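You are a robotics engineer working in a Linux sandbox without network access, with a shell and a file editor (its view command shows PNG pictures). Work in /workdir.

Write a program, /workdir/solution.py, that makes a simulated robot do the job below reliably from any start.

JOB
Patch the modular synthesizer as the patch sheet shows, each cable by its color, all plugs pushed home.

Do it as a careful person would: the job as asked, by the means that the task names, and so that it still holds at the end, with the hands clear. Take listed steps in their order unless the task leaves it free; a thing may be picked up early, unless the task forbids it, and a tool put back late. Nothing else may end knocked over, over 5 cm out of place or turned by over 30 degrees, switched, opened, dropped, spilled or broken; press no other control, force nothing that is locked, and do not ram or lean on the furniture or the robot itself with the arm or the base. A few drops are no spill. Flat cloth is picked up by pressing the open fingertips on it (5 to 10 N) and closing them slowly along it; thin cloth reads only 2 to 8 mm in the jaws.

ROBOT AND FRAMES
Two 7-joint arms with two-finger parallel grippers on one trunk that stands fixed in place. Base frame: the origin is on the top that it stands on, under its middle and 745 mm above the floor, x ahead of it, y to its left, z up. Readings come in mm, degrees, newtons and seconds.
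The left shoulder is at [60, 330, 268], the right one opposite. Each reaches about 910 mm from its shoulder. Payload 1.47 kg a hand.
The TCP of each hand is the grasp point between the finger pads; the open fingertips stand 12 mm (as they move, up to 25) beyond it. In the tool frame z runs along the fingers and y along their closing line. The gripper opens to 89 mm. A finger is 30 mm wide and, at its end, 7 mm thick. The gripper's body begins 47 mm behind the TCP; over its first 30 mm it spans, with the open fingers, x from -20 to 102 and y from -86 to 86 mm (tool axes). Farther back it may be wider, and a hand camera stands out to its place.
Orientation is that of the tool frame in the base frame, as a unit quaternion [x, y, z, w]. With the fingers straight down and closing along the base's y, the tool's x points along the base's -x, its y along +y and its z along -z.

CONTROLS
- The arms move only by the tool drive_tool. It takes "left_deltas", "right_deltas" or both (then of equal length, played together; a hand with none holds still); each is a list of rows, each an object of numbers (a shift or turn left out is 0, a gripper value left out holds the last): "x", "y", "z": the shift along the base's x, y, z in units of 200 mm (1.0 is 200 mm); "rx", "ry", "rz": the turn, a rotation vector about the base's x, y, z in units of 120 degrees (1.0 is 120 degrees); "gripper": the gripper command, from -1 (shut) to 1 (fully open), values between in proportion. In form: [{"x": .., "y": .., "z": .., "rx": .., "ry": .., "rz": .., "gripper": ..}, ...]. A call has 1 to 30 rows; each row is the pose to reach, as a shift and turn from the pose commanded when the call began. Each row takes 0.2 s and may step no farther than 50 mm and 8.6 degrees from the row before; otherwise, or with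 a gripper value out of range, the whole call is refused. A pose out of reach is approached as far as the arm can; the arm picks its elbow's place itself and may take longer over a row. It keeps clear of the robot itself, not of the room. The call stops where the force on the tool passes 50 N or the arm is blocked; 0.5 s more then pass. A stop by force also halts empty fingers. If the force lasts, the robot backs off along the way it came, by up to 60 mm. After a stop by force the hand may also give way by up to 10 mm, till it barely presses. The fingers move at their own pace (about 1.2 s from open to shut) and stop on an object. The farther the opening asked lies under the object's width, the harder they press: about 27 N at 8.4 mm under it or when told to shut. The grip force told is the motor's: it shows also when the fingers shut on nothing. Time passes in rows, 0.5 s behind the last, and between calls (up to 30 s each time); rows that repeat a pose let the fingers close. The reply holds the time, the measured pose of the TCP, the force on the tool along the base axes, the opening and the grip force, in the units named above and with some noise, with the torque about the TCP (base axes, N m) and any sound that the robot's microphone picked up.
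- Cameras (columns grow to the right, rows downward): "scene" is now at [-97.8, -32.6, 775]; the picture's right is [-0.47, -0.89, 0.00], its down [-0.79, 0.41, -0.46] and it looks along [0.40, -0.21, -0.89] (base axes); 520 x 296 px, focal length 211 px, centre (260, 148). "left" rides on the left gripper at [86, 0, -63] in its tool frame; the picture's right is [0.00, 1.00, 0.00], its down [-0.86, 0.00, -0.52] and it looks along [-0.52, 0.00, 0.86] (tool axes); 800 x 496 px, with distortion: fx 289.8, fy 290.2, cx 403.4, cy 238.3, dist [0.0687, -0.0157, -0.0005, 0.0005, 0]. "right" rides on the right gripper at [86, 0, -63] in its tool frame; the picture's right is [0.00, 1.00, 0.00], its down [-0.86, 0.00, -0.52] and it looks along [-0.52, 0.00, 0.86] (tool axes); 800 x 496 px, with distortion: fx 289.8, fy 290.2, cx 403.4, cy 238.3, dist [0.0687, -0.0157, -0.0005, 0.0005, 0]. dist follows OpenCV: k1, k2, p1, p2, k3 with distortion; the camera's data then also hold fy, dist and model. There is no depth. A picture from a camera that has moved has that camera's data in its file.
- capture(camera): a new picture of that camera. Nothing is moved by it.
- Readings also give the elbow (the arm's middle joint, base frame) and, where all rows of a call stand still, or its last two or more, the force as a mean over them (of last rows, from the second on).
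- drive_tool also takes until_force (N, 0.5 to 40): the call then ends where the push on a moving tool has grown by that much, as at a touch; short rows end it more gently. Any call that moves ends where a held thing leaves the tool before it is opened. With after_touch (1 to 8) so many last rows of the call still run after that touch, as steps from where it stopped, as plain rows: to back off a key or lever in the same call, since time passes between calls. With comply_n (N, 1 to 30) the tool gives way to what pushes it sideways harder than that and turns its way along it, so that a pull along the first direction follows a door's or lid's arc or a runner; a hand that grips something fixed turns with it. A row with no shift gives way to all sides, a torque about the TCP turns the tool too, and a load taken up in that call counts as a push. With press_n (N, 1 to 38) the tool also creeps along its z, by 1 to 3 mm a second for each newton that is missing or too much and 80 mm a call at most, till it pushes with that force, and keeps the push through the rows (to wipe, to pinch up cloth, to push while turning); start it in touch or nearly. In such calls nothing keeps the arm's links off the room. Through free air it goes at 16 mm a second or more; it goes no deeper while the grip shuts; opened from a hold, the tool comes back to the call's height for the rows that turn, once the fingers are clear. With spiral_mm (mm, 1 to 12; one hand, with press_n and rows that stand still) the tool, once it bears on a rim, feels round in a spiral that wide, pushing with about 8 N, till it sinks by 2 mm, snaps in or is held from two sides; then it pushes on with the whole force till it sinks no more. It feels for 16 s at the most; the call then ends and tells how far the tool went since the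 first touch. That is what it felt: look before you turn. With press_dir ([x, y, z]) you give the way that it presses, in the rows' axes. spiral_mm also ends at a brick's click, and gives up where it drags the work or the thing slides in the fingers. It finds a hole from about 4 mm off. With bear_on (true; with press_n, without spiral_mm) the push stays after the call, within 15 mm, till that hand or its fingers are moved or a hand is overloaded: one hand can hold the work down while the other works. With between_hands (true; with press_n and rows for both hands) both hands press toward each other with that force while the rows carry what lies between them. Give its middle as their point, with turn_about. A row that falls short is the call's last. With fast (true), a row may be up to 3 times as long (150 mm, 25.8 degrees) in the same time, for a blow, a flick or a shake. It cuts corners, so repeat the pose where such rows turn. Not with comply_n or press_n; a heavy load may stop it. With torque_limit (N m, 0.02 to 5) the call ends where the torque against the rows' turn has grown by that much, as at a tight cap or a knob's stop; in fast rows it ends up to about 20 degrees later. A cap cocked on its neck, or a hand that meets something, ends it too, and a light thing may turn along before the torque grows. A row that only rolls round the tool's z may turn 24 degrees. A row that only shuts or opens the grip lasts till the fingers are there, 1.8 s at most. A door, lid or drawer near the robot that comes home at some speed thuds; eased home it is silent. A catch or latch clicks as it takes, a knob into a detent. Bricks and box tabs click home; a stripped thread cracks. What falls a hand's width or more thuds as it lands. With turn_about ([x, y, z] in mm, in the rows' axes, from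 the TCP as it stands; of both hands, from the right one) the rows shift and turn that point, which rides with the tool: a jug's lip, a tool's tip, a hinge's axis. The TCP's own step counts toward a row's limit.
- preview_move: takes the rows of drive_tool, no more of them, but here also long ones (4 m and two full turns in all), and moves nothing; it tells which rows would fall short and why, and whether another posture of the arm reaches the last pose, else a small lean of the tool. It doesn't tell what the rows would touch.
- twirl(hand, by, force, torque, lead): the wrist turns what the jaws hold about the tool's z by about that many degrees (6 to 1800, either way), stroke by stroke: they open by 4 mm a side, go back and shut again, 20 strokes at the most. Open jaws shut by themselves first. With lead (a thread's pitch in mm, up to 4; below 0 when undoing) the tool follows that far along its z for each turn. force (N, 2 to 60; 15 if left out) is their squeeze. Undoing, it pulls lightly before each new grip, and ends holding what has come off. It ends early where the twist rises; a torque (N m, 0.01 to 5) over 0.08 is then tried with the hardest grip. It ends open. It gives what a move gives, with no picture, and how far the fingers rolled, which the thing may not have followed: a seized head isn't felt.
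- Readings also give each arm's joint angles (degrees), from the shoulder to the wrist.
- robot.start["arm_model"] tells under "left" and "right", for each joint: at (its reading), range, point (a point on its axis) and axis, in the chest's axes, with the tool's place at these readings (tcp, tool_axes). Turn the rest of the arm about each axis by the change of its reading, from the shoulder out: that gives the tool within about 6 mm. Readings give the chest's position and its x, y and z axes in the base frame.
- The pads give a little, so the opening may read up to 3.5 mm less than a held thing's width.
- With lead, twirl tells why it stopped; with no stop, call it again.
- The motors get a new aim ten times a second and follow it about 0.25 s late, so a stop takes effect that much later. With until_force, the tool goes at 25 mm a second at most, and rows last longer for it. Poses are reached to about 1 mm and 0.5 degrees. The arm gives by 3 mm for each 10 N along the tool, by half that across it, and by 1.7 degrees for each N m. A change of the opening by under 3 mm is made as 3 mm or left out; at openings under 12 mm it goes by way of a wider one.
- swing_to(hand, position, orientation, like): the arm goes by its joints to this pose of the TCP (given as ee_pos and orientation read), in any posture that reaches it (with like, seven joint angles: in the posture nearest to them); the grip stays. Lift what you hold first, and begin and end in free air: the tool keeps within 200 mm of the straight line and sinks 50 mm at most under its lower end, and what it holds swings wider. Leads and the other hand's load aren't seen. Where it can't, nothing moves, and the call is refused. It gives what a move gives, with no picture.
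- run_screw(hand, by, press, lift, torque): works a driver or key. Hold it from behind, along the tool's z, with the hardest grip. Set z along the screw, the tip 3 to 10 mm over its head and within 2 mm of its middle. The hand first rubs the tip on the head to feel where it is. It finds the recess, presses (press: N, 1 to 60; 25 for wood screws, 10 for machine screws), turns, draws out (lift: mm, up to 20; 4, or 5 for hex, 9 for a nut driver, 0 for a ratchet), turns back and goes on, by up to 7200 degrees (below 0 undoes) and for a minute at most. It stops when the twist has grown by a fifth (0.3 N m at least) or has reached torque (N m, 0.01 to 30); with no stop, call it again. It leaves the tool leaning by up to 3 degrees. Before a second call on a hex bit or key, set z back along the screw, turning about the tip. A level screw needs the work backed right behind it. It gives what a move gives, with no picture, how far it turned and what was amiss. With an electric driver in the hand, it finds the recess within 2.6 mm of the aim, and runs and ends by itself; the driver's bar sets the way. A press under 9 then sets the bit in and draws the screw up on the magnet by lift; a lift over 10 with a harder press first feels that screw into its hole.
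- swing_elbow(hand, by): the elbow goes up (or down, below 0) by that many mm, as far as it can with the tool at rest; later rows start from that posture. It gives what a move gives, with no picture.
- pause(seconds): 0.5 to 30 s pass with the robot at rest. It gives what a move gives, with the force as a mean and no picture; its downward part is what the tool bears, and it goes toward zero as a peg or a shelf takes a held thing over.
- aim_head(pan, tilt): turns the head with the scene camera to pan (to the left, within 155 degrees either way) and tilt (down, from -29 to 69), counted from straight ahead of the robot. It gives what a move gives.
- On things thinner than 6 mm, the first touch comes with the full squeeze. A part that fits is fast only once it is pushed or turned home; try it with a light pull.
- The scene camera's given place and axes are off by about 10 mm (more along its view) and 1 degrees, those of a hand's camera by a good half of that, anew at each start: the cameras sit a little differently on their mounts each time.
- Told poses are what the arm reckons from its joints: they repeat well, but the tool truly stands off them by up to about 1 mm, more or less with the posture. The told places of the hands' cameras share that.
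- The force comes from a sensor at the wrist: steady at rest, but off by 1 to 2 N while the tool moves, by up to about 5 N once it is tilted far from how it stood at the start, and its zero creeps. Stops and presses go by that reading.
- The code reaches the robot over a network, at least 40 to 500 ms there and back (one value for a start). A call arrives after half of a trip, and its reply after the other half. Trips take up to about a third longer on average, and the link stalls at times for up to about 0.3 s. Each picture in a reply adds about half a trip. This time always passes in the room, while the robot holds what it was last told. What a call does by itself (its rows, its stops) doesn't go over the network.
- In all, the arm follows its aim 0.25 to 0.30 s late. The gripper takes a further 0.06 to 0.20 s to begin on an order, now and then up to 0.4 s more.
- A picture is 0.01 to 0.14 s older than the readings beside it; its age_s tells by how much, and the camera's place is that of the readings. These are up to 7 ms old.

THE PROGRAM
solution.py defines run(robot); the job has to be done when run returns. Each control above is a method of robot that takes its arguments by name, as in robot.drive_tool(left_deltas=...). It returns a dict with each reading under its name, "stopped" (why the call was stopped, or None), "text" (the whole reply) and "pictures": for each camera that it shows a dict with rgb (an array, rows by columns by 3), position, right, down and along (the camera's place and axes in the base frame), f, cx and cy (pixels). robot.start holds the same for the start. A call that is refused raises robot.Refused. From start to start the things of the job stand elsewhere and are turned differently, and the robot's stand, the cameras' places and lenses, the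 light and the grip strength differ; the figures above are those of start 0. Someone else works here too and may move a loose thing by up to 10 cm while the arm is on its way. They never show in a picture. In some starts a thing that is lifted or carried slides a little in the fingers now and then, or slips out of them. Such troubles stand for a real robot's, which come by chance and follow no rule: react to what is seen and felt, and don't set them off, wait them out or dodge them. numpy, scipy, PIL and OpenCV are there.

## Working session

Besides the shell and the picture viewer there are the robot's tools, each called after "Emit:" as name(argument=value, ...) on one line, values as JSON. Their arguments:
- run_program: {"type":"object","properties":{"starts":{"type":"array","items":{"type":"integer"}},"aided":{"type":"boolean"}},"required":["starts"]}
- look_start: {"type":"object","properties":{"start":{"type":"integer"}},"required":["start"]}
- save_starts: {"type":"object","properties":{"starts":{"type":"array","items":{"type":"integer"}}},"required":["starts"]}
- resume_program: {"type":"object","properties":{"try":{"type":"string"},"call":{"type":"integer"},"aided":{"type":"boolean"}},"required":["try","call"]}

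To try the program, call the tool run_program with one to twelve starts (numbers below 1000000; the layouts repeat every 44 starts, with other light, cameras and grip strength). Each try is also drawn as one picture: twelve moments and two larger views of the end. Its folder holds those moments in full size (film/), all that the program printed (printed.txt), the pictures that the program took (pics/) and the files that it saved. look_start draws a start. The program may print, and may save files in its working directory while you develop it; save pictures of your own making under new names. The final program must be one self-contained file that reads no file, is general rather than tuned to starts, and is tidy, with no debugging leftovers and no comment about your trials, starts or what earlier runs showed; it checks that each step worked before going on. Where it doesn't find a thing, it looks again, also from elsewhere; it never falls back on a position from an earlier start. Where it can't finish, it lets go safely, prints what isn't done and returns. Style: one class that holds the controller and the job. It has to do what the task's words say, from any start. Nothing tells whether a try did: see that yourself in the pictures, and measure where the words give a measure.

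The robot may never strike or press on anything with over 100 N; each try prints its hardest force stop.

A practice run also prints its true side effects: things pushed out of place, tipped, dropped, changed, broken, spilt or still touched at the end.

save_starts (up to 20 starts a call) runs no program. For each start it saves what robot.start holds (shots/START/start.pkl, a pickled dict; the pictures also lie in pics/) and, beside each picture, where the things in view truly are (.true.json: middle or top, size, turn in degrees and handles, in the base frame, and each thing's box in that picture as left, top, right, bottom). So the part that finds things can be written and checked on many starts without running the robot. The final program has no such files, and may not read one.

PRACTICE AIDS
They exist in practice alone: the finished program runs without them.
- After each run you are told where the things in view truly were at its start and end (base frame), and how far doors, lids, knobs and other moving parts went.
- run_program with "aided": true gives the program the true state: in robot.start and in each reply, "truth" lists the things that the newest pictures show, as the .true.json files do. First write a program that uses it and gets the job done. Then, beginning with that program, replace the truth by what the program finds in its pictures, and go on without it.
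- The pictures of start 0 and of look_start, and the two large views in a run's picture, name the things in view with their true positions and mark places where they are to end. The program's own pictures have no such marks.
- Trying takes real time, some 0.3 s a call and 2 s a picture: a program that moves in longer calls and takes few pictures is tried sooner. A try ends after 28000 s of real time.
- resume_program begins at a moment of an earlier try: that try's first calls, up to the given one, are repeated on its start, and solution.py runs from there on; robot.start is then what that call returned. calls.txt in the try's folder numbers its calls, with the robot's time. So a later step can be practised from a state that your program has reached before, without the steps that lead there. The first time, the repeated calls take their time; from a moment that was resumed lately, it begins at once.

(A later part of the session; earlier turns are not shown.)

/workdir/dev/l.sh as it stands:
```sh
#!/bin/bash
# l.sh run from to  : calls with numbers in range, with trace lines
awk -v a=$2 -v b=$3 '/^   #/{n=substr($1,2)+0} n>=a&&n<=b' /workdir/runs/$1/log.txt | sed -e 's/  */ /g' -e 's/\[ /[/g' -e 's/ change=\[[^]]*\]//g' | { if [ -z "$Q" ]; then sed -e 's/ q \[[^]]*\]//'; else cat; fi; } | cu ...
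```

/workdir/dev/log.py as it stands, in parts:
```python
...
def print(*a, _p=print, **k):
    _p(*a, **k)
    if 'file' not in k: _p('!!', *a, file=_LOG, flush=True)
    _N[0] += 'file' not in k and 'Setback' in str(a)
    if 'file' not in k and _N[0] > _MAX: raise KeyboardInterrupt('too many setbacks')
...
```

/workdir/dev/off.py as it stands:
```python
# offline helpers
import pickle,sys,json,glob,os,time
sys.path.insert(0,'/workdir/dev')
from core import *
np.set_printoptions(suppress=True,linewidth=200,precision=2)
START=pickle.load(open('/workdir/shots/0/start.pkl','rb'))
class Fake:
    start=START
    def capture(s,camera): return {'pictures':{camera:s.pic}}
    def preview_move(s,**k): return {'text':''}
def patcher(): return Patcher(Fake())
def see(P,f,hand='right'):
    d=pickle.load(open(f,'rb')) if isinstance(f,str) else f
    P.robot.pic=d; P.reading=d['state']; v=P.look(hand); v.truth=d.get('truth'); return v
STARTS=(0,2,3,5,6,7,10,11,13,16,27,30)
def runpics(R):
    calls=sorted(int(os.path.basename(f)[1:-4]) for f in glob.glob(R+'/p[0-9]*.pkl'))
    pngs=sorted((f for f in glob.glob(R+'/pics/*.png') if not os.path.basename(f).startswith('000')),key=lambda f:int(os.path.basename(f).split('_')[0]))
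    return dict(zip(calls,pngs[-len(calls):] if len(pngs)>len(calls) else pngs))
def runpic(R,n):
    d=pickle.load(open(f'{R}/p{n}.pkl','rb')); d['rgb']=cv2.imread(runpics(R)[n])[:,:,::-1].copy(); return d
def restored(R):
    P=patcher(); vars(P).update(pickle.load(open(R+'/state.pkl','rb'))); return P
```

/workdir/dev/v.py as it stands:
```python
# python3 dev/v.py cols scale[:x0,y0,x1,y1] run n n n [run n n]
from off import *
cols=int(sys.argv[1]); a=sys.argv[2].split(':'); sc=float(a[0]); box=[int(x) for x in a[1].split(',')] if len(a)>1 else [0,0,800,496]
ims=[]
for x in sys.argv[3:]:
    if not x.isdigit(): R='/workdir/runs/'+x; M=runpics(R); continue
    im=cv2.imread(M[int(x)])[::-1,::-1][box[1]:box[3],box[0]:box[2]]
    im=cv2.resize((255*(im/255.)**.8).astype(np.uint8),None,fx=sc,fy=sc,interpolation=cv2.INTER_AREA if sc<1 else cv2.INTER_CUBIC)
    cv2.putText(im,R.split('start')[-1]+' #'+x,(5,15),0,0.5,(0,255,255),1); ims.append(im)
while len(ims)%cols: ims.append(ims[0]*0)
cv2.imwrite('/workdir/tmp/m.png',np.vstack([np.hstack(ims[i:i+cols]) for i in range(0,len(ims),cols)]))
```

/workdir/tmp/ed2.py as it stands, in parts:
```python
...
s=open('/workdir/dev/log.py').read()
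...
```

```bash
cd /workdir; dev/l.sh 024_start30 212 345 | cut -c1-150 | grep -v PIC | sed -e 's/ o [0-9.]* *$//' | awk 'NR<175'
```

```text
 #212 t398 r2 [275. -313.7 133.8] [1.8 23.7 -0.3] F [0. -0.3 0.1]
 #214 t399 r1 [273.7 -305.1 123.5] [2.2 30. 0.6] F [0. -0.4 0.3]
< see_held {colour=red front=[251.5 -305.6 92.8] axis=[0.004, 0.009, -1.0] quality=0.21} raw lean 1 y 1.9
 truth [([250.0, -275.0, 72.0], 104.0, 1), ([251.0, -306.0, 103.0], 105.0, 1)]
< aim [251.3 -308.4 54.9]
< cover (0, 0)
> set_pin (6, [273.6 -305.8 85.5 1.9 30.2 0. ], 0)
 #216 t402 r3 [273.9 -306.4 103.1] [1.9 30.3 0.2] F [0. -0.7 0.1]
 #217 t405 r19 [273.4 -306. 90.6] [1.9 30.3 0.2] F [0.6 -0.7 -1.6] o 9.5 {'until_force': 5.0} STOP 14 the force on the tool changed by as much as was 
 #218 t406 r1 [273.4 -305.9 90.6] [1.9 30.3 0.2] F [0.5 -0.8 -2.1]
 #219 t407 r1 [272.9 -304.8 90.9] [1.9 30.2 -0.4] F [0. -3.2 -2.7]
 #220 t408 r1 [273.1 -306.7 91. ] [1.9 30. 0.2] F [0.5 3.4 -3.2]
 #221 t409 r1 [273.3 -306.2 91. ] [1.9 30.3 -0.3] F [-0.7 -2.3 0.2]
< set_pin True
 #222 t410 r1 [273.3 -306.1 91. ] [1.9 30.3 -0.3] F [0.1 -0.9 0.1]
> push_home (6)
 #223 t412 r5 [263.4 -307.6 113.4] [1.6 28. 0.2] F [-0.1 -0.8 0.1] o 19.0 {'until_force': 6} 
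 #224 t413 r1 [263.2 -307.6 113.1] [1.7 28.1 0.1] F [-0.1 -1. 0. ]
 #225 t414 r1 [263.3 -307.6 113.1] [1.5 28.2 0. ] F [-0.9 -0.9 3.1]
 #226 t415 r1 [263.8 -307.3 112.4] [1.6 28.2 0.2] F [-1.1 -0.7 7.1]
 #227 t416 r1 [263.9 -307.4 111.4] [1.6 28.2 0.2] F [-1.1 0.2 10.9]
 #228 t417 r1 [263.9 -307.3 110.9] [1.5 28.1 0. ] F [-0.9 -0.7 13.7]
 #229 t418 r1 [264. -307.3 110.6] [1.5 28.1 0. ] F [-0.5 0.1 18.4]
 #230 t419 r1 [264.2 -307.1 110.3] [1.6 28. 0.2] F [-0.2 1.5 24.1]
 #231 t420 r1 [264.2 -306.8 109.9] [1.6 28. 0.2] F [-0.1 1. 28.5]
 #232 t421 r1 [264. -306.9 109.3] [1.6 27.8 0.2] F [1. 1.6 29.6]
 #233 t422 r1 [263.6 -306.3 107.8] [1.6 27.8 0.2] F [1.2 1.7 30. ]
 #234 t422 r1 [262.3 -306.4 105.5] [1.6 27.8 0.3] F [2. 2.2 30. ]
 #235 t423 r1 [262.9 -306.3 104.2] [1.6 27.9 0.2] F [1.1 1.8 32.8]
 #236 t424 r1 [263.9 -305.6 103.5] [1.6 27.8 0.2] F [1.5 1.2 35.6]
 #237 t425 r1 [264.1 -305.1 103.1] [1.7 27.9 0.1] F [0.6 -1.1 41.5]
 #238 t426 r1 [263.6 -305.3 103.5] [1.6 27.8 0.2] F [2.5 1.3 12.5]
 #239 t428 r1 [263.8 -305.6 104.5] [1.5 27.8 0. ] F [0.2 -0.9 -0.2]
 #240 t430 r4 [271.4 -305.6 149.7] [1.5 28.2 -0.1] F [0. -0.5 -0.3]
 #241 t431 r1 [276.3 -307.3 150.2] [2.2 34.9 0.2] F [0.4 -0.7 -0.5]
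 fit {colour=red front=[251.7 -307.6 57.2] axis=[-0.0, -0.009, -1.0] views=1 quality=0.8594}
 #243 t432 r1 [275.2 -279.4 150.1] [1.9 35.1 -0.4] F [0. -0.9 -0.2]
 fit {colour=red front=[251.7 -307.9 57.3] axis=[0.001, -0.005, -1.0] views=1 quality=0.83561313}
 #245 t433 r2 [278.6 -335.8 150.1] [1.8 34.9 0.5] F [-0.1 -0.7 -0.3]
 fit {colour=red front=[251.7 -308.1 57.4] axis=[-0.003, -0.014, -1.0] views=1 quality=0.8550026}
< is_seated False
 truth [([249.0, -275.0, 72.0], 104.0, 2), ([251.0, -306.0, 68.0], 103.0, 1)]
!! Setback: the plug in FILTER IN isn't home.
> release ()
 #247 t435 r1 [278. -335.5 150. ] [1.8 34.9 0.3] F [-0.3 -0.7 -0.2]
 #248 t436 r1 [278. -335.8 184.6] [1.5 34.8 -0.3] F [-0.2 -0.8 -0.3]
> advance (red)
> push_home (6)
 #249 t437 r1 [278. -335.8 184.5] [1.5 34.8 -0.3] F [-0.1 -0.8 -0.3]
 #250 t438 r3 [285.6 -305.8 158.1] [2.2 28. 0.2] F [-0.2 -0.5 0.1]
 #251 t441 r5 [285.9 -307.9 112.9] [2.2 28.2 0.2] F [-0.1 -0.9 0.2] o 24.5 {'until_force': 6} 
 #252 t442 r4 [263.2 -308.1 112.8] [1.5 27.5 -0.1] F [0.4 -0.8 -0.2] o 24.5 {'until_force': 6} 
 #253 t444 r1 [263. -307.9 112.7] [1.5 27.7 -0.1] F [-0.3 0.5 -0.2]
 #254 t445 r1 [263.2 -307.7 112.7] [1.5 27.7 0. ] F [-1.1 0.3 2.9]
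 #255 t446 r1 [263.5 -307.4 112.5] [1.5 27.9 -0.1] F [-2.7 0.1 8.8]
 #256 t447 r1 [263.9 -307.3 112.4] [1.5 27.8 0. ] F [-2.4 1.5 14.1]
 #257 t448 r1 [264.1 -306.8 112.3] [1.5 27.7 -0.1] F [-1.6 -0.5 18.8]
 #258 t448 r1 [264. -307. 112.1] [1.6 27.5 0.1] F [-0.5 1.2 23.2]
 #259 t449 r1 [264.1 -306.9 111.9] [1.5 27.5 0. ] F [-0.6 0.7 28.5]
 #260 t450 r1 [263.5 -306.8 110.5] [1.6 27.3 0.1] F [1.2 1.7 29.3]
 #261 t451 r1 [262.7 -306.5 109.1] [1.6 27.3 0.1] F [1.4 1.8 29.5]
 #262 t452 r1 [262.2 -306. 106.9] [1.6 27.3 0.1] F [1.1 1.9 30. ]
 #263 t453 r1 [262.4 -305.7 105. ] [1.6 27.3 0.1] F [0.7 1.8 30.7]
 #264 t454 r1 [263.1 -306. 104.5] [1.5 27.3 0. ] F [0.9 1.8 33.1]
 #265 t455 r1 [263.6 -305.8 104. ] [1.5 27.4 0. ] F [-0.3 0.1 39.4]
 #266 t456 r1 [263.7 -305.4 103.9] [1.5 27.3 -0.1] F [0. -1.2 42.1]
 #267 t457 r1 [263.4 -305.3 104.1] [1.5 27.2 -0.1] F [1.2 -0.5 15.1]
 #268 t459 r1 [263.2 -305.7 105. ] [1.5 27.2 -0.2] F [-0.1 -1.2 0. ]
 #269 t460 r4 [270.5 -305.1 150.4] [1.4 27.8 -0.4] F [-0.3 -0.2 -0.2]
 #270 t461 r1 [276.3 -307.2 149.7] [1.8 34.9 -0. ] F [0.1 -0.7 -0.1]
 fit {colour=red front=[251.7 -308. 57.5] axis=[-0.0, -0.007, -1.0] views=1 quality=0.84683543}
 #272 t463 r1 [275.6 -279. 149.1] [2.1 35.3 0.1] F [0. -0.8 -0.5]
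 fit {colour=red front=[251.7 -307.9 57.1] axis=[0.001, -0.006, -1.0] views=1 quality=0.84235984}
 #274 t464 r2 [278.6 -336. 150.2] [2. 34.8 0.1] F [0.2 -0.3 -0.4]
 fit {colour=red front=[251.7 -308.2 57.7] axis=[-0.003, -0.014, -1.0] views=1 quality=0.8560226}
< is_seated False
 truth [([249.0, -275.0, 71.0], 104.0, 2), ([251.0, -306.0, 68.0], 101.0, 1)]
!! Setback: the plug in FILTER IN isn't home.
> release ()
 #276 t465 r1 [278.1 -335.9 150.2] [2. 34.8 0.1] F [-0.1 -0.1 -0.3]
 #277 t466 r1 [278.3 -335.7 184.9] [2. 34.5 0.1] F [-0.2 -1. -0.4]
> advance (red)
> draw_out (6)
 #278 t467 r1 [278.4 -335.6 185.3] [2. 34.7 0.1] F [-0.2 -1. -0.4]
 #279 t469 r6 [284.1 -315.9 137.8] [-12.7 28.4 -0.3] F [-0.3 -0.3 0.2]
 #280 t472 r5 [284.3 -316.3 93.2] [-13. 27.9 0.2] F [-0.1 -0.3 -0.2] o 24.5 {'until_force': 6} 
 #281 t473 r4 [263.8 -310.3 93.1] [-12.9 27.6 0.2] F [0. -0.4 -0.3] o 24.5 {'until_force': 6} 
 #282 t475 r1 [264. -310.3 93.1] [-13.6 27.8 -0.3] F [0.5 0.3 -0.1]
 #283 t477 r8 [263.7 -310.5 123.1] [-13.6 27.8 -0.3] F [-0.2 -0.5 -0.3]
> note_empty (6)
> plug_in (6)
 #284 t479 r3 [264.4 -325.6 157.1] [2.1 18.1 -0. ] F [-0.3 -0.4 -0.7]
 #286 t480 r1 [264.9 -316.5 147. ] [1.6 12.1 0.1] F [-0.1 -0.3 -0.4]
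 #288 t481 r2 [264.2 -297. 136.1] [2. 23.8 0.2] F [-0.2 -0.4 -0.1]
 #290 t483 r1 [264.1 -307.2 125.6] [2. 30. 0.1] F [-0.2 -0.6 -0.6]
< see_held {colour=red front=[250.4 -307.6 91.4] axis=[-0.038, -0.0, -0.999] quality=1.47} raw lean -1 y 1.0
 truth [([249.0, -275.0, 72.0], 104.0, 1), ([249.0, -307.0, 101.0], 117.0, 2)]
< aim [251.4 -308.8 54.9]
< cover (45, 0)
> set_pin (6, [263.7 -306.6 89.6 1.9 27.8 0. ], 0)
 #292 t485 r3 [263.3 -305.7 107.8] [2. 28. 0.2] F [0. -0.5 -0.3]
 #293 t488 r19 [263.8 -306.5 95.2] [2. 27.8 -0.1] F [1.5 -0.8 -3.9] o 9.5 {'until_force': 5.0} STOP 13 the force on the tool changed by as much as was
 #294 t489 r1 [263.8 -306.5 95.2] [2. 27.7 -0.1] F [1. -0.7 -4.1]
 #295 t490 r1 [263.5 -305.9 95.4] [1.9 27.7 -0.5] F [2. -4. -4.3]
 #296 t491 r1 [263.4 -306.9 95.5] [2.1 27.7 0.3] F [1.1 3.2 -4. ]
 #297 t492 r1 [263.4 -306.7 95.5] [2. 27.7 0. ] F [1.3 0.6 -4.2]
< set_pin True
 #298 t493 r1 [263.5 -306.7 95.4] [2. 27.9 -0.1] F [0.3 -0.5 -0.3]
> push_home (6)
 #299 t495 r3 [262.9 -307.1 113.5] [2. 27.8 -0.1] F [0. -0.5 -0.2] o 19.0 {'until_force': 6} 
 #300 t496 r1 [262.9 -307.1 113.4] [1.9 27.9 -0.1] F [-0.1 -0.6 -0.3]
 #301 t497 r1 [263.4 -307.1 113.2] [2. 28. -0.1] F [-1.3 -0.6 5.1]
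 #302 t498 r1 [263.6 -307.5 112.8] [2. 27.9 0.2] F [-0.4 0.2 6.5]
 #303 t499 r1 [263.4 -307.4 111.3] [1.9 27.8 -0. ] F [-0.2 -0.6 9.7]
 #304 t500 r1 [263.7 -307.1 110.9] [2. 28. 0.] F [-1.1 -0.6 14.9]
 #305 t501 r1 [263.8 -306.5 110.9] [2. 27.7 -0.1] F [0.4 -0.3 17.6]
 #306 t502 r1 [263.9 -306.7 110.7] [2. 27.8 0.2] F [-0.1 1.1 22.7]
 #307 t503 r1 [264.2 -306.9 110.4] [2. 27.7 0.1] F [0.5 1.8 27.4]
 #308 t504 r1 [263.4 -306.1 109.7] [2. 27.7 0.1] F [1. 1.6 29.1]
 #309 t505 r1 [262.4 -306.1 107.3] [2. 27.7 0.1] F [1.3 2.1 28.8]
 #310 t506 r1 [262.8 -305.9 106.1] [2. 27.7 0.1] F [1.1 1.8 29.7]
 #311 t506 r1 [263.1 -305.7 104. ] [2. 27.7 0.1] F [1.5 1.8 30.6]
 #312 t507 r1 [263.3 -305.7 103.5] [2. 27.5 0.1] F [1.8 2.9 34.6]
 #313 t508 r1 [264.1 -305.5 103. ] [1.9 27.4 -0. ] F [2.4 1.5 38. ]
 #314 t509 r1 [264.9 -305.3 102.7] [1.9 27.4 -0.1] F [2.8 -0.1 42.5]
 #315 t510 r1 [264.4 -305.3 103.1] [1.9 27.1 -0.2] F [5.1 -1.4 13.7]
 #316 t512 r1 [264.5 -305.6 103.6] [1.9 27.2 -0.4] F [-0.1 -0.3 -0.2]
 #317 t514 r4 [269. -305.1 148.6] [2.1 27.7 0.1] F [-0.4 -0.8 -0.3]
 #318 t515 r1 [277.1 -307.8 149.5] [1.8 35.2 -0.2] F [-0.4 -0.8 -0.4]
 fit {colour=red front=[251.7 -308.4 57.3] axis=[-0.0, -0.006, -1.0] views=1 quality=0.79838836}
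 #320 t516 r1 [275.1 -278.9 149.9] [1.7 35.2 -0.3] F [-0.2 -0.4 -0.3]
 fit {colour=red front=[251.7 -308.3 57.3] axis=[0.001, -0.008, -1.0] views=1 quality=0.84258753}
 #322 t517 r2 [278.2 -335.8 149.9] [1.7 34.9 0.5] F [0. -0.5 -0.3]
 fit {colour=red front=[251.8 -309.2 56.4] axis=[-0.004, -0.015, -1.0] views=1 quality=0.70310843}
< is_seated False
 truth [([249.0, -275.0, 71.0], 104.0, 2), ([251.0, -307.0, 68.0], 117.0, 1)]
!! Setback: the plug in FILTER IN isn't home.
> release ()
 #324 t519 r1 [278.1 -335.3 149.8] [1.9 34.9 0.4] F [-0.1 -0.5 -0.3]
 #325 t520 r1 [278. -335.5 185.5] [1.9 34.7 -0.4] F [-0.5 -0.5 -0.4]
> advance (red)
> push_home (6)
 #326 t521 r1 [278.4 -335.5 185.5] [1.9 34.8 -0.4] F [-0.4 -0.3 -0.4]
 #327 t522 r3 [285.3 -307. 158. ] [2.1 28.4 0.4] F [0.3 -0.7 -0.3]
 #328 t525 r5 [285.8 -306.8 113. ] [2. 28. 0.2] F [-0.1 -0.6 -0.2] o 24.5 {'until_force': 6} 
 #329 t526 r4 [263.8 -307.5 112.6] [1.6 27.6 -0.5] F [0.1 -1. -0.2] o 24.5 {'until_force': 6} 
 #330 t528 r1 [263.4 -307.6 112.3] [1.6 27.6 -0.5] F [-0.1 -0.7 -0.2]
 #331 t529 r1 [263.6 -307.5 112.2] [1.6 27.7 -0.5] F [-0.8 -0.8 2.7]
 #332 t530 r1 [263.8 -307.8 112.1] [1.5 27.8 -0.4] F [-2. 1.1 8.3]
 #333 t531 r1 [264.7 -307.5 111.6] [1.5 27.9 -0.4] F [-1.7 0.2 12.5]
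 #334 t532 r1 [264.4 -307.3 110.1] [1.5 27.5 -0.4] F [0.5 0.3 12.4] o 5.4 snap
 #335 t532 r1 [264.4 -307.3 110. ] [1.5 27.7 -0.4] F [-1. 0.1 18.7]
 #336 t533 r1 [264.4 -307.1 109.9] [1.6 27.7 -0.5] F [-1.2 -0.7 24.2]
 #337 t534 r1 [264.3 -307.1 110.1] [1.5 27.5 -0.4] F [0.5 -0.8 7.5]
 #338 t536 r1 [264.3 -307.1 110.1] [1.5 27.7 -0.4] F [0.3 -0.7 -0.4]
 #339 t537 r4 [273.2 -306.9 159.2] [1.5 27.7 -0.4] F [-0.1 -0.5 -0.3]
 #340 t538 r1 [276.7 -308. 149.7] [1.7 35.1 0.2] F [-0.1 -0.6 -0.5]
 fit {colour=red front=[251.8 -308.8 55. ] axis=[-0.0, -0.0, -1.0] views=1 quality=0.8490575}
< is_seated True
 truth [([249.0, -275.0, 71.0], 104.0, 1), ([251.0, -307.0, 65.0], 116.0, 1)]
> advance (red)
> push_home (5)
 #342 t540 r1 [276.6 -307.8 149.5] [2. 35. 0.1] F [-0.2 -0.7 -0.5]
 #343 t541 r3 [284.2 -273.9 158.3] [1.8 28.2 0.1] F [-0.4 -0.7 -0.6]
 #344 t544 r5 [284.5 -275.8 112.4] [1.7 27.8 -0.2] F [0.1 -0.7 -0.3] o 24.1 {'until_force': 6} 
 #345 t545 r4 [263. -276. 113.5] [2.3 28.1 0.1] F [0.3 -0.5 -0.7] o 24.1 {'until_force': 6} 
```

```bash
cd /workdir; cat > dev/st3.py <<'EOF'
import re,sys,glob,numpy as np
np.set_printoptions(suppress=True,precision=1,linewidth=200)
vec=lambda s:np.array([float(x) for x in re.findall(r'-?\d+\.?\d*',s)])
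ALL=[]
for R in sys.argv[1:]:
  for D in sorted(glob.glob(f'/workdir/runs/{R}*')):
    T=open(D+'/log.txt').read(); y=np.median([float(x) for x in re.findall(r' y (-?[\d.]+)\n',T)]); out=[]
    for m in re.finditer(r'> push_home \((\d+)\)\n(.*?)(?=< is_seated|!! )',T,re.S):
        C=[(vec(a),vec(b),vec(c),float(o),rest) for a,b,c,o,rest in re.findall(r'r\d+ \[(.*?)\] \[(.*?)\] F \[(.*?)\] o ([\d.]+)(.*)',m[2])]
        k=[i for i,c in enumerate(C) if c[3]<9]
        if not k: continue
        F0=C[k[0]-1][2]; P=[C[i] for i in k]; s=[i for i,c in enumerate(P) if 'snap' in c[4]]
        if s and s[0]==0: continue
        pre=max(c[2][2] for c in P[:s[0]] ) if s else max(c[2][2] for c in P)
        i=min(range(len(P)),key=lambda i:abs(P[i][2][2]-12) if (not s or i<s[0]) else 99)
        out.append(f"{pre-F0[2]:.0f}{'' if s else '!'}"); ALL.append((y,pre-F0[2],bool(s),*(P[0][2]-F0)[:2],*(P[i][2]-F0)[:2],int(m[1])))
    print(D[-11:],f'y {y:4.1f}',' '.join(out))
A=np.array(ALL,float)
for name,c in (('|y|',abs(A[:,0])),('Fx0',A[:,3]),('Fy0',A[:,4]),('|Fy0|',abs(A[:,4])),('Fx12',A[:,5]),('Fy12',A[:,6]),('|Fy12|',abs(A[:,6]))):
    q=np.percentile(c,[0,20,40,60,80,100]); print(name,q,[f"{A[(c>=a)&(c<=b),1].mean():.1f}/{(A[(c>=a)&(c<=b),1]>25).mean():.2f}" for a,b in zip(q,q[1:])])
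print([f"{j}:{A[A[:,7]==j,1].mean():.0f}" for j in sorted(set(A[:,7]))])
EOF
python3 dev/st3.py 020 021 023 024
```

```text
020_start10 y  1.6 17 12 11 31 23 22 44! 18 26 14 8 41!
020_start11 y -1.4 20 15 20 14 43! 15 44! 18 15 19 16 26
020_start13 y -1.4 16 21 20 20 22 24 34 23 13 10
020_start15 y  1.2 15 20 22 14 11 17 20 14 11 17
021_start16 y -1.3 24 17 17 14 17 16
021_start17 y  2.0 20 10 0! 12 11 14 22 16 10! 46! 22 20
021_start18 y -1.1 34 17 15 19 23 11 6 32 15 15
021_start19 y  0.2 11 17 19 16 15 24 12 11 19 9
021_start20 y  1.7 12 14 13 45! 20 10 15 18 24! 8 17
021_start21 y  0.9 21 17 13 11 13 20 9 26 23 17
023_start16 y -1.2 22 15 16 18 20 16 19 17 24 8
023_start22 y -1.1 15 21 10 10 20 16 15 -0! 10 18 13 13
023_start23 y  1.2 10 10 8 14 18 18 18 17 8 17
023_start24 y  0.5 15 9 24 16 15 18 20 9 18 14
023_start25 y -1.6 10 19 13 19 10 36 23 12 22 12
023_start26 y  1.6 22 15 24 13 20 12 20 15 16 15
024_start24 y  0.6 15 11 20 22 17 16 10 20 20 19
024_start27 y  0.4 14 13 8 17 23 10 23 20 18 11
024_start28 y -1.0 21 14 8 26 20 18 15 18 42! 16 15
024_start29 y  0.9 22 19 15 16 9 7 11 26 20 12
024_start30 y  1.5 14 42! 41! 42! 43! 13 13 20 17 24 21 20 12 46!
024_start31 y  1.3 21 8 12 17 9 21 12 18 22 13
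|y| [0.2 0.9 1.1 1.3 1.6 2. ] ['16.2/0.02', '16.8/0.11', '15.9/0.03', '20.4/0.17', '18.5/0.13']
Fx0 [-3.5 -0.3 -0.1  0.   0.1  1.6] ['19.5/0.13', '17.4/0.08', '17.9/0.08', '16.3/0.05', '18.9/0.12']
Fy0 [-6.3 -0.4 -0.2  0.1  0.3  8.5] ['18.5/0.11', '17.5/0.05', '17.8/0.09', '15.6/0.02', '20.5/0.21']
|Fy0| [0.  0.1 0.3 0.4 0.6 8.5] ['17.1/0.08', '16.4/0.02', '16.7/0.03', '17.7/0.09', '21.0/0.24']
Fx12 [-3.7 -1.4 -0.9 -0.4  0.1  5.1] ['20.8/0.15', '18.1/0.06', '17.8/0.08', '14.4/0.02', '18.1/0.17']
Fy12 [-6.4 -0.6 -0.1  0.3  0.8  2.5] ['20.9/0.18', '16.9/0.02', '15.9/0.06', '17.6/0.08', '17.6/0.13']
|Fy12| [0.  0.2 0.5 0.7 1.2 6.4] ['16.0/0.04', '18.0/0.09', '17.2/0.04', '16.7/0.08', '21.3/0.22']
['0.0:20', '2.0:16', '5.0:17', '6.0:18', '7.0:20', '8.0:17', '9.0:18', '10.0:18', '13.0:18', '14.0:16']
```

```bash
cd /workdir; cat > dev/st4.py <<'EOF'
import re,sys,glob,numpy as np
np.set_printoptions(suppress=True,precision=1,linewidth=200)
vec=lambda s:np.array([float(x) for x in re.findall(r'-?\d+\.?\d*',s)])
calls=lambda t:[(vec(a),vec(b),vec(c),float(o),rest) for a,b,c,o,rest in re.findall(r'r\d+ \[(.*?)\] \[(.*?)\] F \[(.*?)\] o ([\d.]+)(.*)',t)]
ALL=[]
for R in sys.argv[1:]:
  for D in sorted(glob.glob(f'/workdir/runs/{R}*')):
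    T=open(D+'/log.txt').read(); y=np.median([float(x) for x in re.findall(r' y (-?[\d.]+)\n',T)]); out=[]; Y={}
    for m in re.finditer(r'> set_pin \((\d+),(.*?)< set_pin (\w+)|> push_home \((\d+)\)\n(.*?)(?=< is_seated|!! )',T,re.S):
        if m[1]:
            if m[3]!='True': continue
            C=calls(m[2]); a,b=C[-3],C[-2]; f0=C[0][2][1]
            w=(f0-a[2][1])/(b[2][1]-a[2][1]); p=a[0]+w*(b[0]-a[0]); Y[int(m[1])]=(p,a[1][0])
        else:
            C=calls(m[5]); k=[i for i,c in enumerate(C) if c[3]<9]; j=int(m[4])
            if not k or j not in Y: continue
            c=C[k[0]-1]; P=[C[i] for i in k]; s=[i for i,x in enumerate(P) if 'snap' in x[4]]
            if s and s[0]==0: continue
            pre=max(x[2][2] for x in (P[:s[0]] if s else P))-c[2][2]
            if abs(c[1][0]-Y[j][1])>5: continue
            d=(Y[j][0]-c[0])[:2]@[-np.sin(np.radians(c[1][0])),np.cos(np.radians(c[1][0]))]
            out.append(f"{d:.1f}:{pre:.0f}"); ALL.append((y,d,pre))
    print(D[-11:],f'y {y:4.1f}',' '.join(out))
A=np.array(ALL); print(np.polyfit(A[:,0],A[:,1],1),A[:,1].std(),(A[:,1]-A[:,0]).std(),np.corrcoef(A[:,0],A[:,1])[0,1])
c=abs(A[:,1]); q=np.percentile(c,[0,20,40,60,80,100]); print(q,[f"{A[(c>=a)&(c<=b),2].mean():.1f}/{(A[(c>=a)&(c<=b),2]>25).mean():.2f}" for a,b in zip(q,q[1:])])
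EOF
python3 dev/st4.py 020 021 023 024
```

```text
020_start10 y  1.6 1.5:17 2.3:12 1.5:11 2.2:31 2.9:23 2.2:22 2.0:44 0.9:18 1.9:26 1.5:14 1.7:41
020_start11 y -1.4 -2.2:20 -1.1:15 -1.8:20 -0.7:14 -1.6:43 -0.6:15 -0.2:44 -1.6:15 -1.5:19 -1.6:16 -1.5:26
020_start13 y -1.4 -1.6:16 -1.7:21 -0.9:20 -0.7:20 -1.5:22 -0.2:24 -0.9:34 -0.6:23 -0.9:13 -1.5:10
020_start15 y  1.2 1.0:15 2.7:20 1.4:22 1.0:14 1.3:11 1.3:17 1.5:20 0.9:14 -0.0:11 1.7:17
021_start16 y -1.3 -1.3:24 -0.9:17 -0.1:17 -0.6:14 -1.2:17 -0.1:16
021_start17 y  2.0 1.8:20 2.4:10 2.6:0 2.0:12 1.7:11 4.4:14 2.4:22 1.1:16 1.5:10 1.8:46 0.8:22 -0.7:20
021_start18 y -1.1 -1.0:34 -1.7:17 -1.3:15 -1.4:19 -1.1:23 -1.3:11 -1.5:6 -1.6:32 -1.0:15 -0.7:15
021_start19 y  0.2 -0.3:11 0.5:17 0.3:19 0.3:16 -0.6:15 -0.4:24 0.0:12 0.6:11 1.8:19 0.8:9
021_start20 y  1.7 1.6:12 1.1:14 1.6:13 3.6:45 2.4:20 2.0:10 1.7:15 1.5:18 1.4:24 0.9:8 0.6:17
021_start21 y  0.9 0.8:21 0.8:17 0.4:13 1.0:11 0.7:13 -0.1:20 1.1:9 0.7:26 -0.4:23
023_start16 y -1.2 -1.6:22 -1.5:15 -1.3:16 -1.8:18 -1.3:20 -0.6:16 -2.0:19 -1.2:17 -0.6:24 -1.1:8
023_start22 y -1.1 -1.5:15 -0.5:21 -1.7:10 -1.0:10 -1.3:20 -0.1:16 -1.7:15 0.3:-0 -0.7:10 0.7:18 -2.6:13 -0.1:13
023_start23 y  1.2 1.5:10 1.4:10 1.3:8 1.1:14 0.8:18 1.1:18 0.6:18 1.6:17 0.3:8
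023_start24 y  0.5 1.2:15 0.6:9 1.0:24 1.2:16 0.6:15 0.4:18 0.3:20 1.8:9 1.2:18 0.7:14
023_start25 y -1.6 -2.0:10 -2.1:19 -1.7:13 -1.1:19 -2.2:10 -1.7:36 -2.3:23 -2.0:12 -2.3:22 -2.4:12
023_start26 y  1.6 1.4:22 1.2:15 0.7:24 0.5:13 1.9:20 1.1:12 0.8:20 1.6:15 1.2:16 1.1:15
024_start24 y  0.6 0.5:15 1.4:11 1.4:20 1.5:22 1.3:17 1.1:16 0.7:10 1.2:20 0.3:19
024_start27 y  0.4 1.5:14 -0.3:13 0.5:8 1.3:17 1.5:23 1.5:10 -0.9:23 1.6:20 -0.8:18 -0.2:11
024_start28 y -1.0 -0.9:21 -1.6:14 -0.7:8 -1.3:26 1.1:20 -1.1:18 -0.4:15 -0.6:18 -1.6:42 -1.8:16 -1.2:15
024_start29 y  0.9 2.4:22 2.3:19 1.0:15 1.5:16 1.2:9 1.1:7 0.4:11 1.1:26 0.6:20
024_start30 y  1.5 0.9:14 2.1:42 1.8:41 2.3:42 0.7:43 1.1:13 1.9:13 0.3:20 0.8:17 -0.3:24 1.4:21 1.6:20 0.7:12 0.0:46
024_start31 y  1.3 1.0:21 1.0:8 0.3:12 2.4:17 -0.2:9 0.9:21 0.4:12 -0.1:18 1.2:22 -0.9:13
[0.9 0. ] 1.3579551795753309 0.7421937392134241 0.8403027328473082
[0.  0.6 1.  1.4 1.7 4.4] ['16.7/0.04', '18.0/0.09', '16.0/0.05', '18.2/0.11', '20.9/0.20']
```

```bash
cd /workdir; dev/l.sh 024_start27 404 420 | cut -c1-250 | grep -v PIC; dev/l.sh 024_start27 492 527 | cut -c1-210 | grep -v PIC;  python3 dev/v.py 4 1.9:280,100,520,330 024_start27 410 412 426 428 508 510 523 525 2>&1 | tail -2
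```

```text
 #404 t704 r5 [370.5 -74.3 184.6] [3.1 0.3 -0.2] F [-0.7 -0.2 0. ] o 9.2 
> plug_in (0)
 #405 t706 r8 [268.2 -104.2 154.4] [3.2 18. 0.2] F [0.1 0.1 -0.3] o 9.2 
 #407 t708 r1 [268.8 -114.4 143.4] [3.1 12.2 -0.1] F [0. -0.1 -0.3] o 9.2 
 #409 t709 r2 [269.9 -133.1 133.1] [3.1 23.7 0.3] F [-0.3 0. 0. ] o 9.2 
 #411 t710 r1 [268.9 -123.7 122.6] [3. 30.1 -0.6] F [0.2 -0.3 -0.1] o 9.2 
< see_held {colour=pink front=[246.2 -125.3 90.7] axis=[-0.006, -0.01, -1.0] quality=-0.09} raw lean 1,1 y 0.1
 truth [([248.0, -125.0, 102.0], 102.0, 1), ([187.0, 13.0, 14.0], 74.0, 90)]
< aim [247.1 -126.5 54.8]
< cover (0, 0)
> set_pin (0, [269.6 -124.8 86.9 3.1 29.7 0. ], 0)
 #413 t712 r3 [269.6 -125.2 104.8] [2.9 29.7 0.2] F [-0.2 0.1 -0.1] o 9.2 
 #414 t714 r19 [269.8 -125.1 99.9] [2.8 29.7 0.1] F [0.2 0.1 2. ] o 9.2 {'until_force': 5.0} STOP 7 the force on the tool changed by as much as was asked; the commanded pose now lies on the row's line
 #415 t729 r3 [270.2 -125.6 92.1] [2.8 29.9 -0.1] F [-0.2 -0.1 1.8] o 9.5 {'press_n': 7, 'press_dir': [0, 0, -1], 'spiral_mm': 3.5} STOP 3 it sank and bears again, or is held from two sides; the comma
 #416 t730 r1 [270.3 -125.3 93. ] [3. 29.9 0.1] F [-0.3 0.3 0.2] o 9.5 
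 #417 t731 r1 [269.9 -123.7 93.1] [3. 29.9 0.1] F [-0.3 0.4 -0.1] o 9.5 
 #418 t732 r1 [270.4 -127.3 92.9] [2.9 29.9 0.1] F [-0.3 0.4 0. ] o 9.5 
 #419 t732 r1 [270. -125.6 92.6] [3. 29.9 0.1] F [0.1 0.4 0. ] o 9.5 
< set_pin False
 #420 t734 r3 [270. -125.4 117.7] [3. 29.9 0.1] F [-0.2 0.2 -0.1] o 9.5 
 #492 t849 r1 [198.7 -6.1 71.9] [148.7 -49.5 0.5] F [-0.4 0.2 0.4] o 23.9 
 #493 t850 r2 [198.1 -5.2 47.6] [149.7 -50.2 -0.2] F [-0.4 0.2 -0.3] o 23.9 
 #494 t853 r10 [199.7 -5. 36.4] [149.8 -50.1 -0.2] F [-0.1 -0.3 0.6] o 23.9 {'until_force': 3.0} STOP 10 the force on the tool changed by as much as was asked; the commanded pose now lies on the row's
 #495 t854 r1 [199.1 -5.4 36.4] [149.6 -50.1 -0.1] F [-0.2 0.2 -0.1] o 23.9 
 #496 t855 r1 [198.8 -5.5 37.4] [149.8 -50.1 -0.2] F [-0.8 -0.6 1.9] o 10.1 
 #497 t857 r4 [198.6 -5.5 66.8] [149.8 -50.1 -0.2] F [-0.4 0.1 0. ] o 10.1 
 held {colour=pink front=[0.2 0. 38.2] axis=[0.642, -0.0, 0.767]}
> lay_out ([373.3 -72.5 14.9], {tip=-30.0+342.0j way=1.0+0.0j floor=9.00 jack=0 cost=2.00})
 #498 t877 r13 [373.9 -72.5 505.1] [149.7 0. 0. ] F [-0.8 0.3 -0.2] o 9.5 {'until_force': 7} 
 #499 t882 r20 [260. 41.4 504.9] [3.1 -0.2 0.1] F [-0.5 -0.2 -0.7] o 9.5 
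 #500 t884 r9 [260.6 40.2 408.7] [3.2 0.2 0.1] F [-0.1 0.4 -0.3] o 9.5 
 #501 t889 r22 [403.5 -11.3 206.4] [3.2 -0.2 -0.2] F [-0.1 0.5 -0.5] o 9.5 
 #502 t891 r5 [406.9 -72.4 185.6] [3. 0.3 0.1] F [-0.3 0.2 -0.3] o 9.5 
> plug_in (0)
 #503 t894 r10 [262.9 -99.9 152.9] [17.8 17.9 -0.4] F [-0.4 0. -0.6] o 9.5 
 #505 t895 r1 [267.6 -108.7 143. ] [18.4 11.9 0.1] F [-0.5 0.3 -0.1] o 9.5 
 #507 t896 r2 [272.1 -125.2 132.2] [18. 24. -0.1] F [-1. 0.6 -0.2] o 9.5 
 #509 t897 r1 [269.1 -118.4 122.7] [18. 30.2 0.3] F [0. -0.2 -0.3] o 9.5 
< see_held {colour=pink front=[255.9 -122.5 87.6] axis=[0.385, 0.128, -0.914] quality=0.53} raw lean 99,14,99 y 0.8
 truth [([226.0, 31.0, 14.0], 85.0, 90), ([251.0, -126.0, 98.0], -65.0, 12)]
< aim [247. -126.7 54.8]
< cover (0, 0)
> set_pin (0, [272.4 -117.9 81.2 18.1 54.2 0. ], 0)
 #511 t899 r5 [272.5 -117.8 98.3] [18.3 54.1 -0.3] F [-0.6 0.4 -0.3] o 9.5 
 #512 t902 r18 [273.2 -118.3 92.7] [18.3 54.4 0.4] F [-0.4 -0.2 0.9] o 9.5 {'until_force': 5.0} STOP 8 the force on the tool changed by as much as was asked; the commanded pose now lies on the row's l
 #513 t912 r3 [274.4 -121. 79.7] [19.2 56.7 0. ] F [-0.8 0.1 1.4] o 9.5 {'press_n': 7, 'press_dir': [0, 0, -1], 'spiral_mm': 3.5} STOP 3 it sank and bears again, or is held from two sides; the command
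 #514 t913 r1 [274.3 -121. 79.7] [19.3 56.6 -0.1] F [-0.2 -0.1 0.6] o 9.5 
 #515 t914 r1 [273.5 -119. 79.7] [19.3 56.7 -0. ] F [-0.3 -0.3 0.6] o 9.5 
 #516 t915 r1 [274.7 -123.4 80. ] [19.2 56.6 0. ] F [-0.7 0.4 0.1] o 9.5 
 #517 t916 r1 [274.3 -120.4 79.9] [19.2 56.7 -0.1] F [-0.5 -0.2 0.2] o 9.5 
< set_pin False
 #518 t917 r3 [274.4 -121.4 104.9] [19.2 56.6 0. ] F [-0.2 0.1 -0.8] o 9.5 
 #519 t919 r6 [265.7 -98.5 150.4] [18.1 18.1 0.1] F [-0.5 0.4 -0.1] o 9.5 
 #521 t920 r1 [269.3 -107. 140.8] [18. 12.1 -0.1] F [-0.4 0.6 -0.7] o 9.5 
 #523 t921 r2 [273.9 -125.4 128.1] [18.2 23.9 -0. ] F [-0.1 0.2 -0.5] o 9.5 
 #525 t922 r1 [272. -116.9 120.2] [18.3 30.2 0. ] F [-0.4 -0.3 -0.1] o 9.5 
!! Setback: the pink plug may have turned in the fingers.
> release ()
 #527 t932 r8 [407.2 -72.6 185. ] [3.1 0.2 0.1] F [-0.4 0.3 -0.5] o 9.5 {'until_force': 7} 
> put_down ()
                  ~^^^^^^^^
KeyError: 523
```

View /workdir/tmp/m.png

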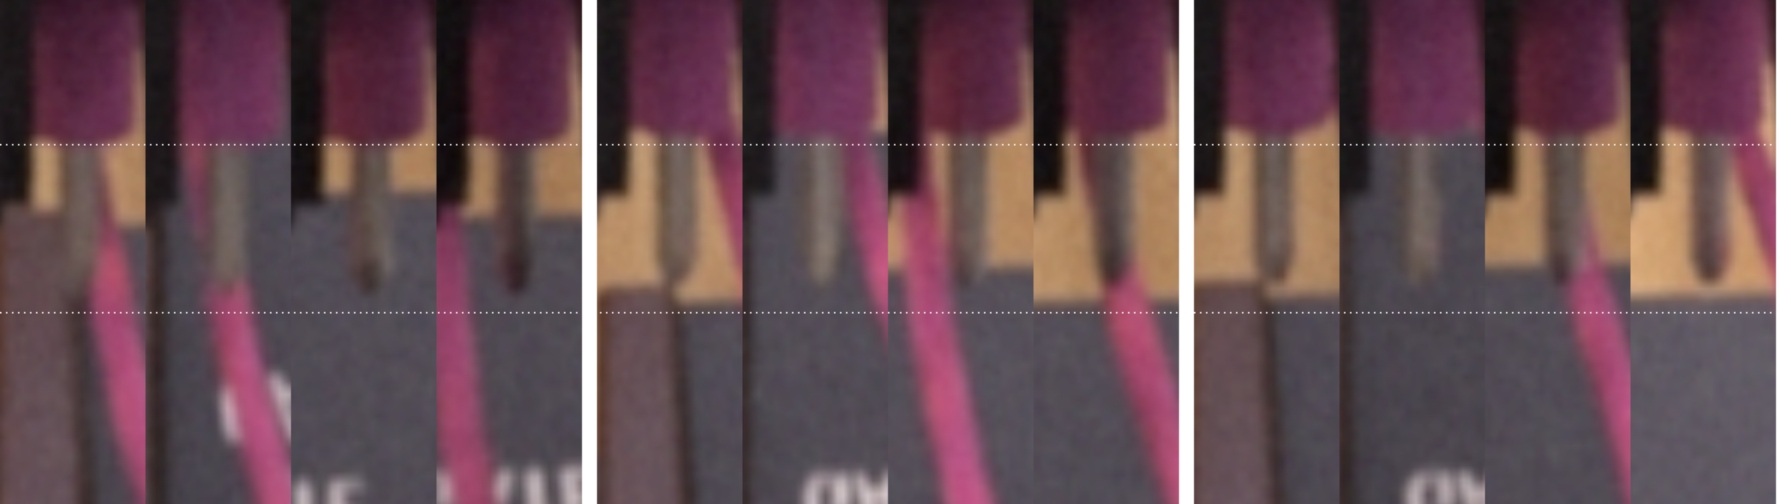

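```bash
cd /workdir; python3 dev/v.py 4 1.9:280,100,520,330 024_start27 410 412 426 428 504 506 508 510 2>&1 | tail -2
```

```text
(no output)
```

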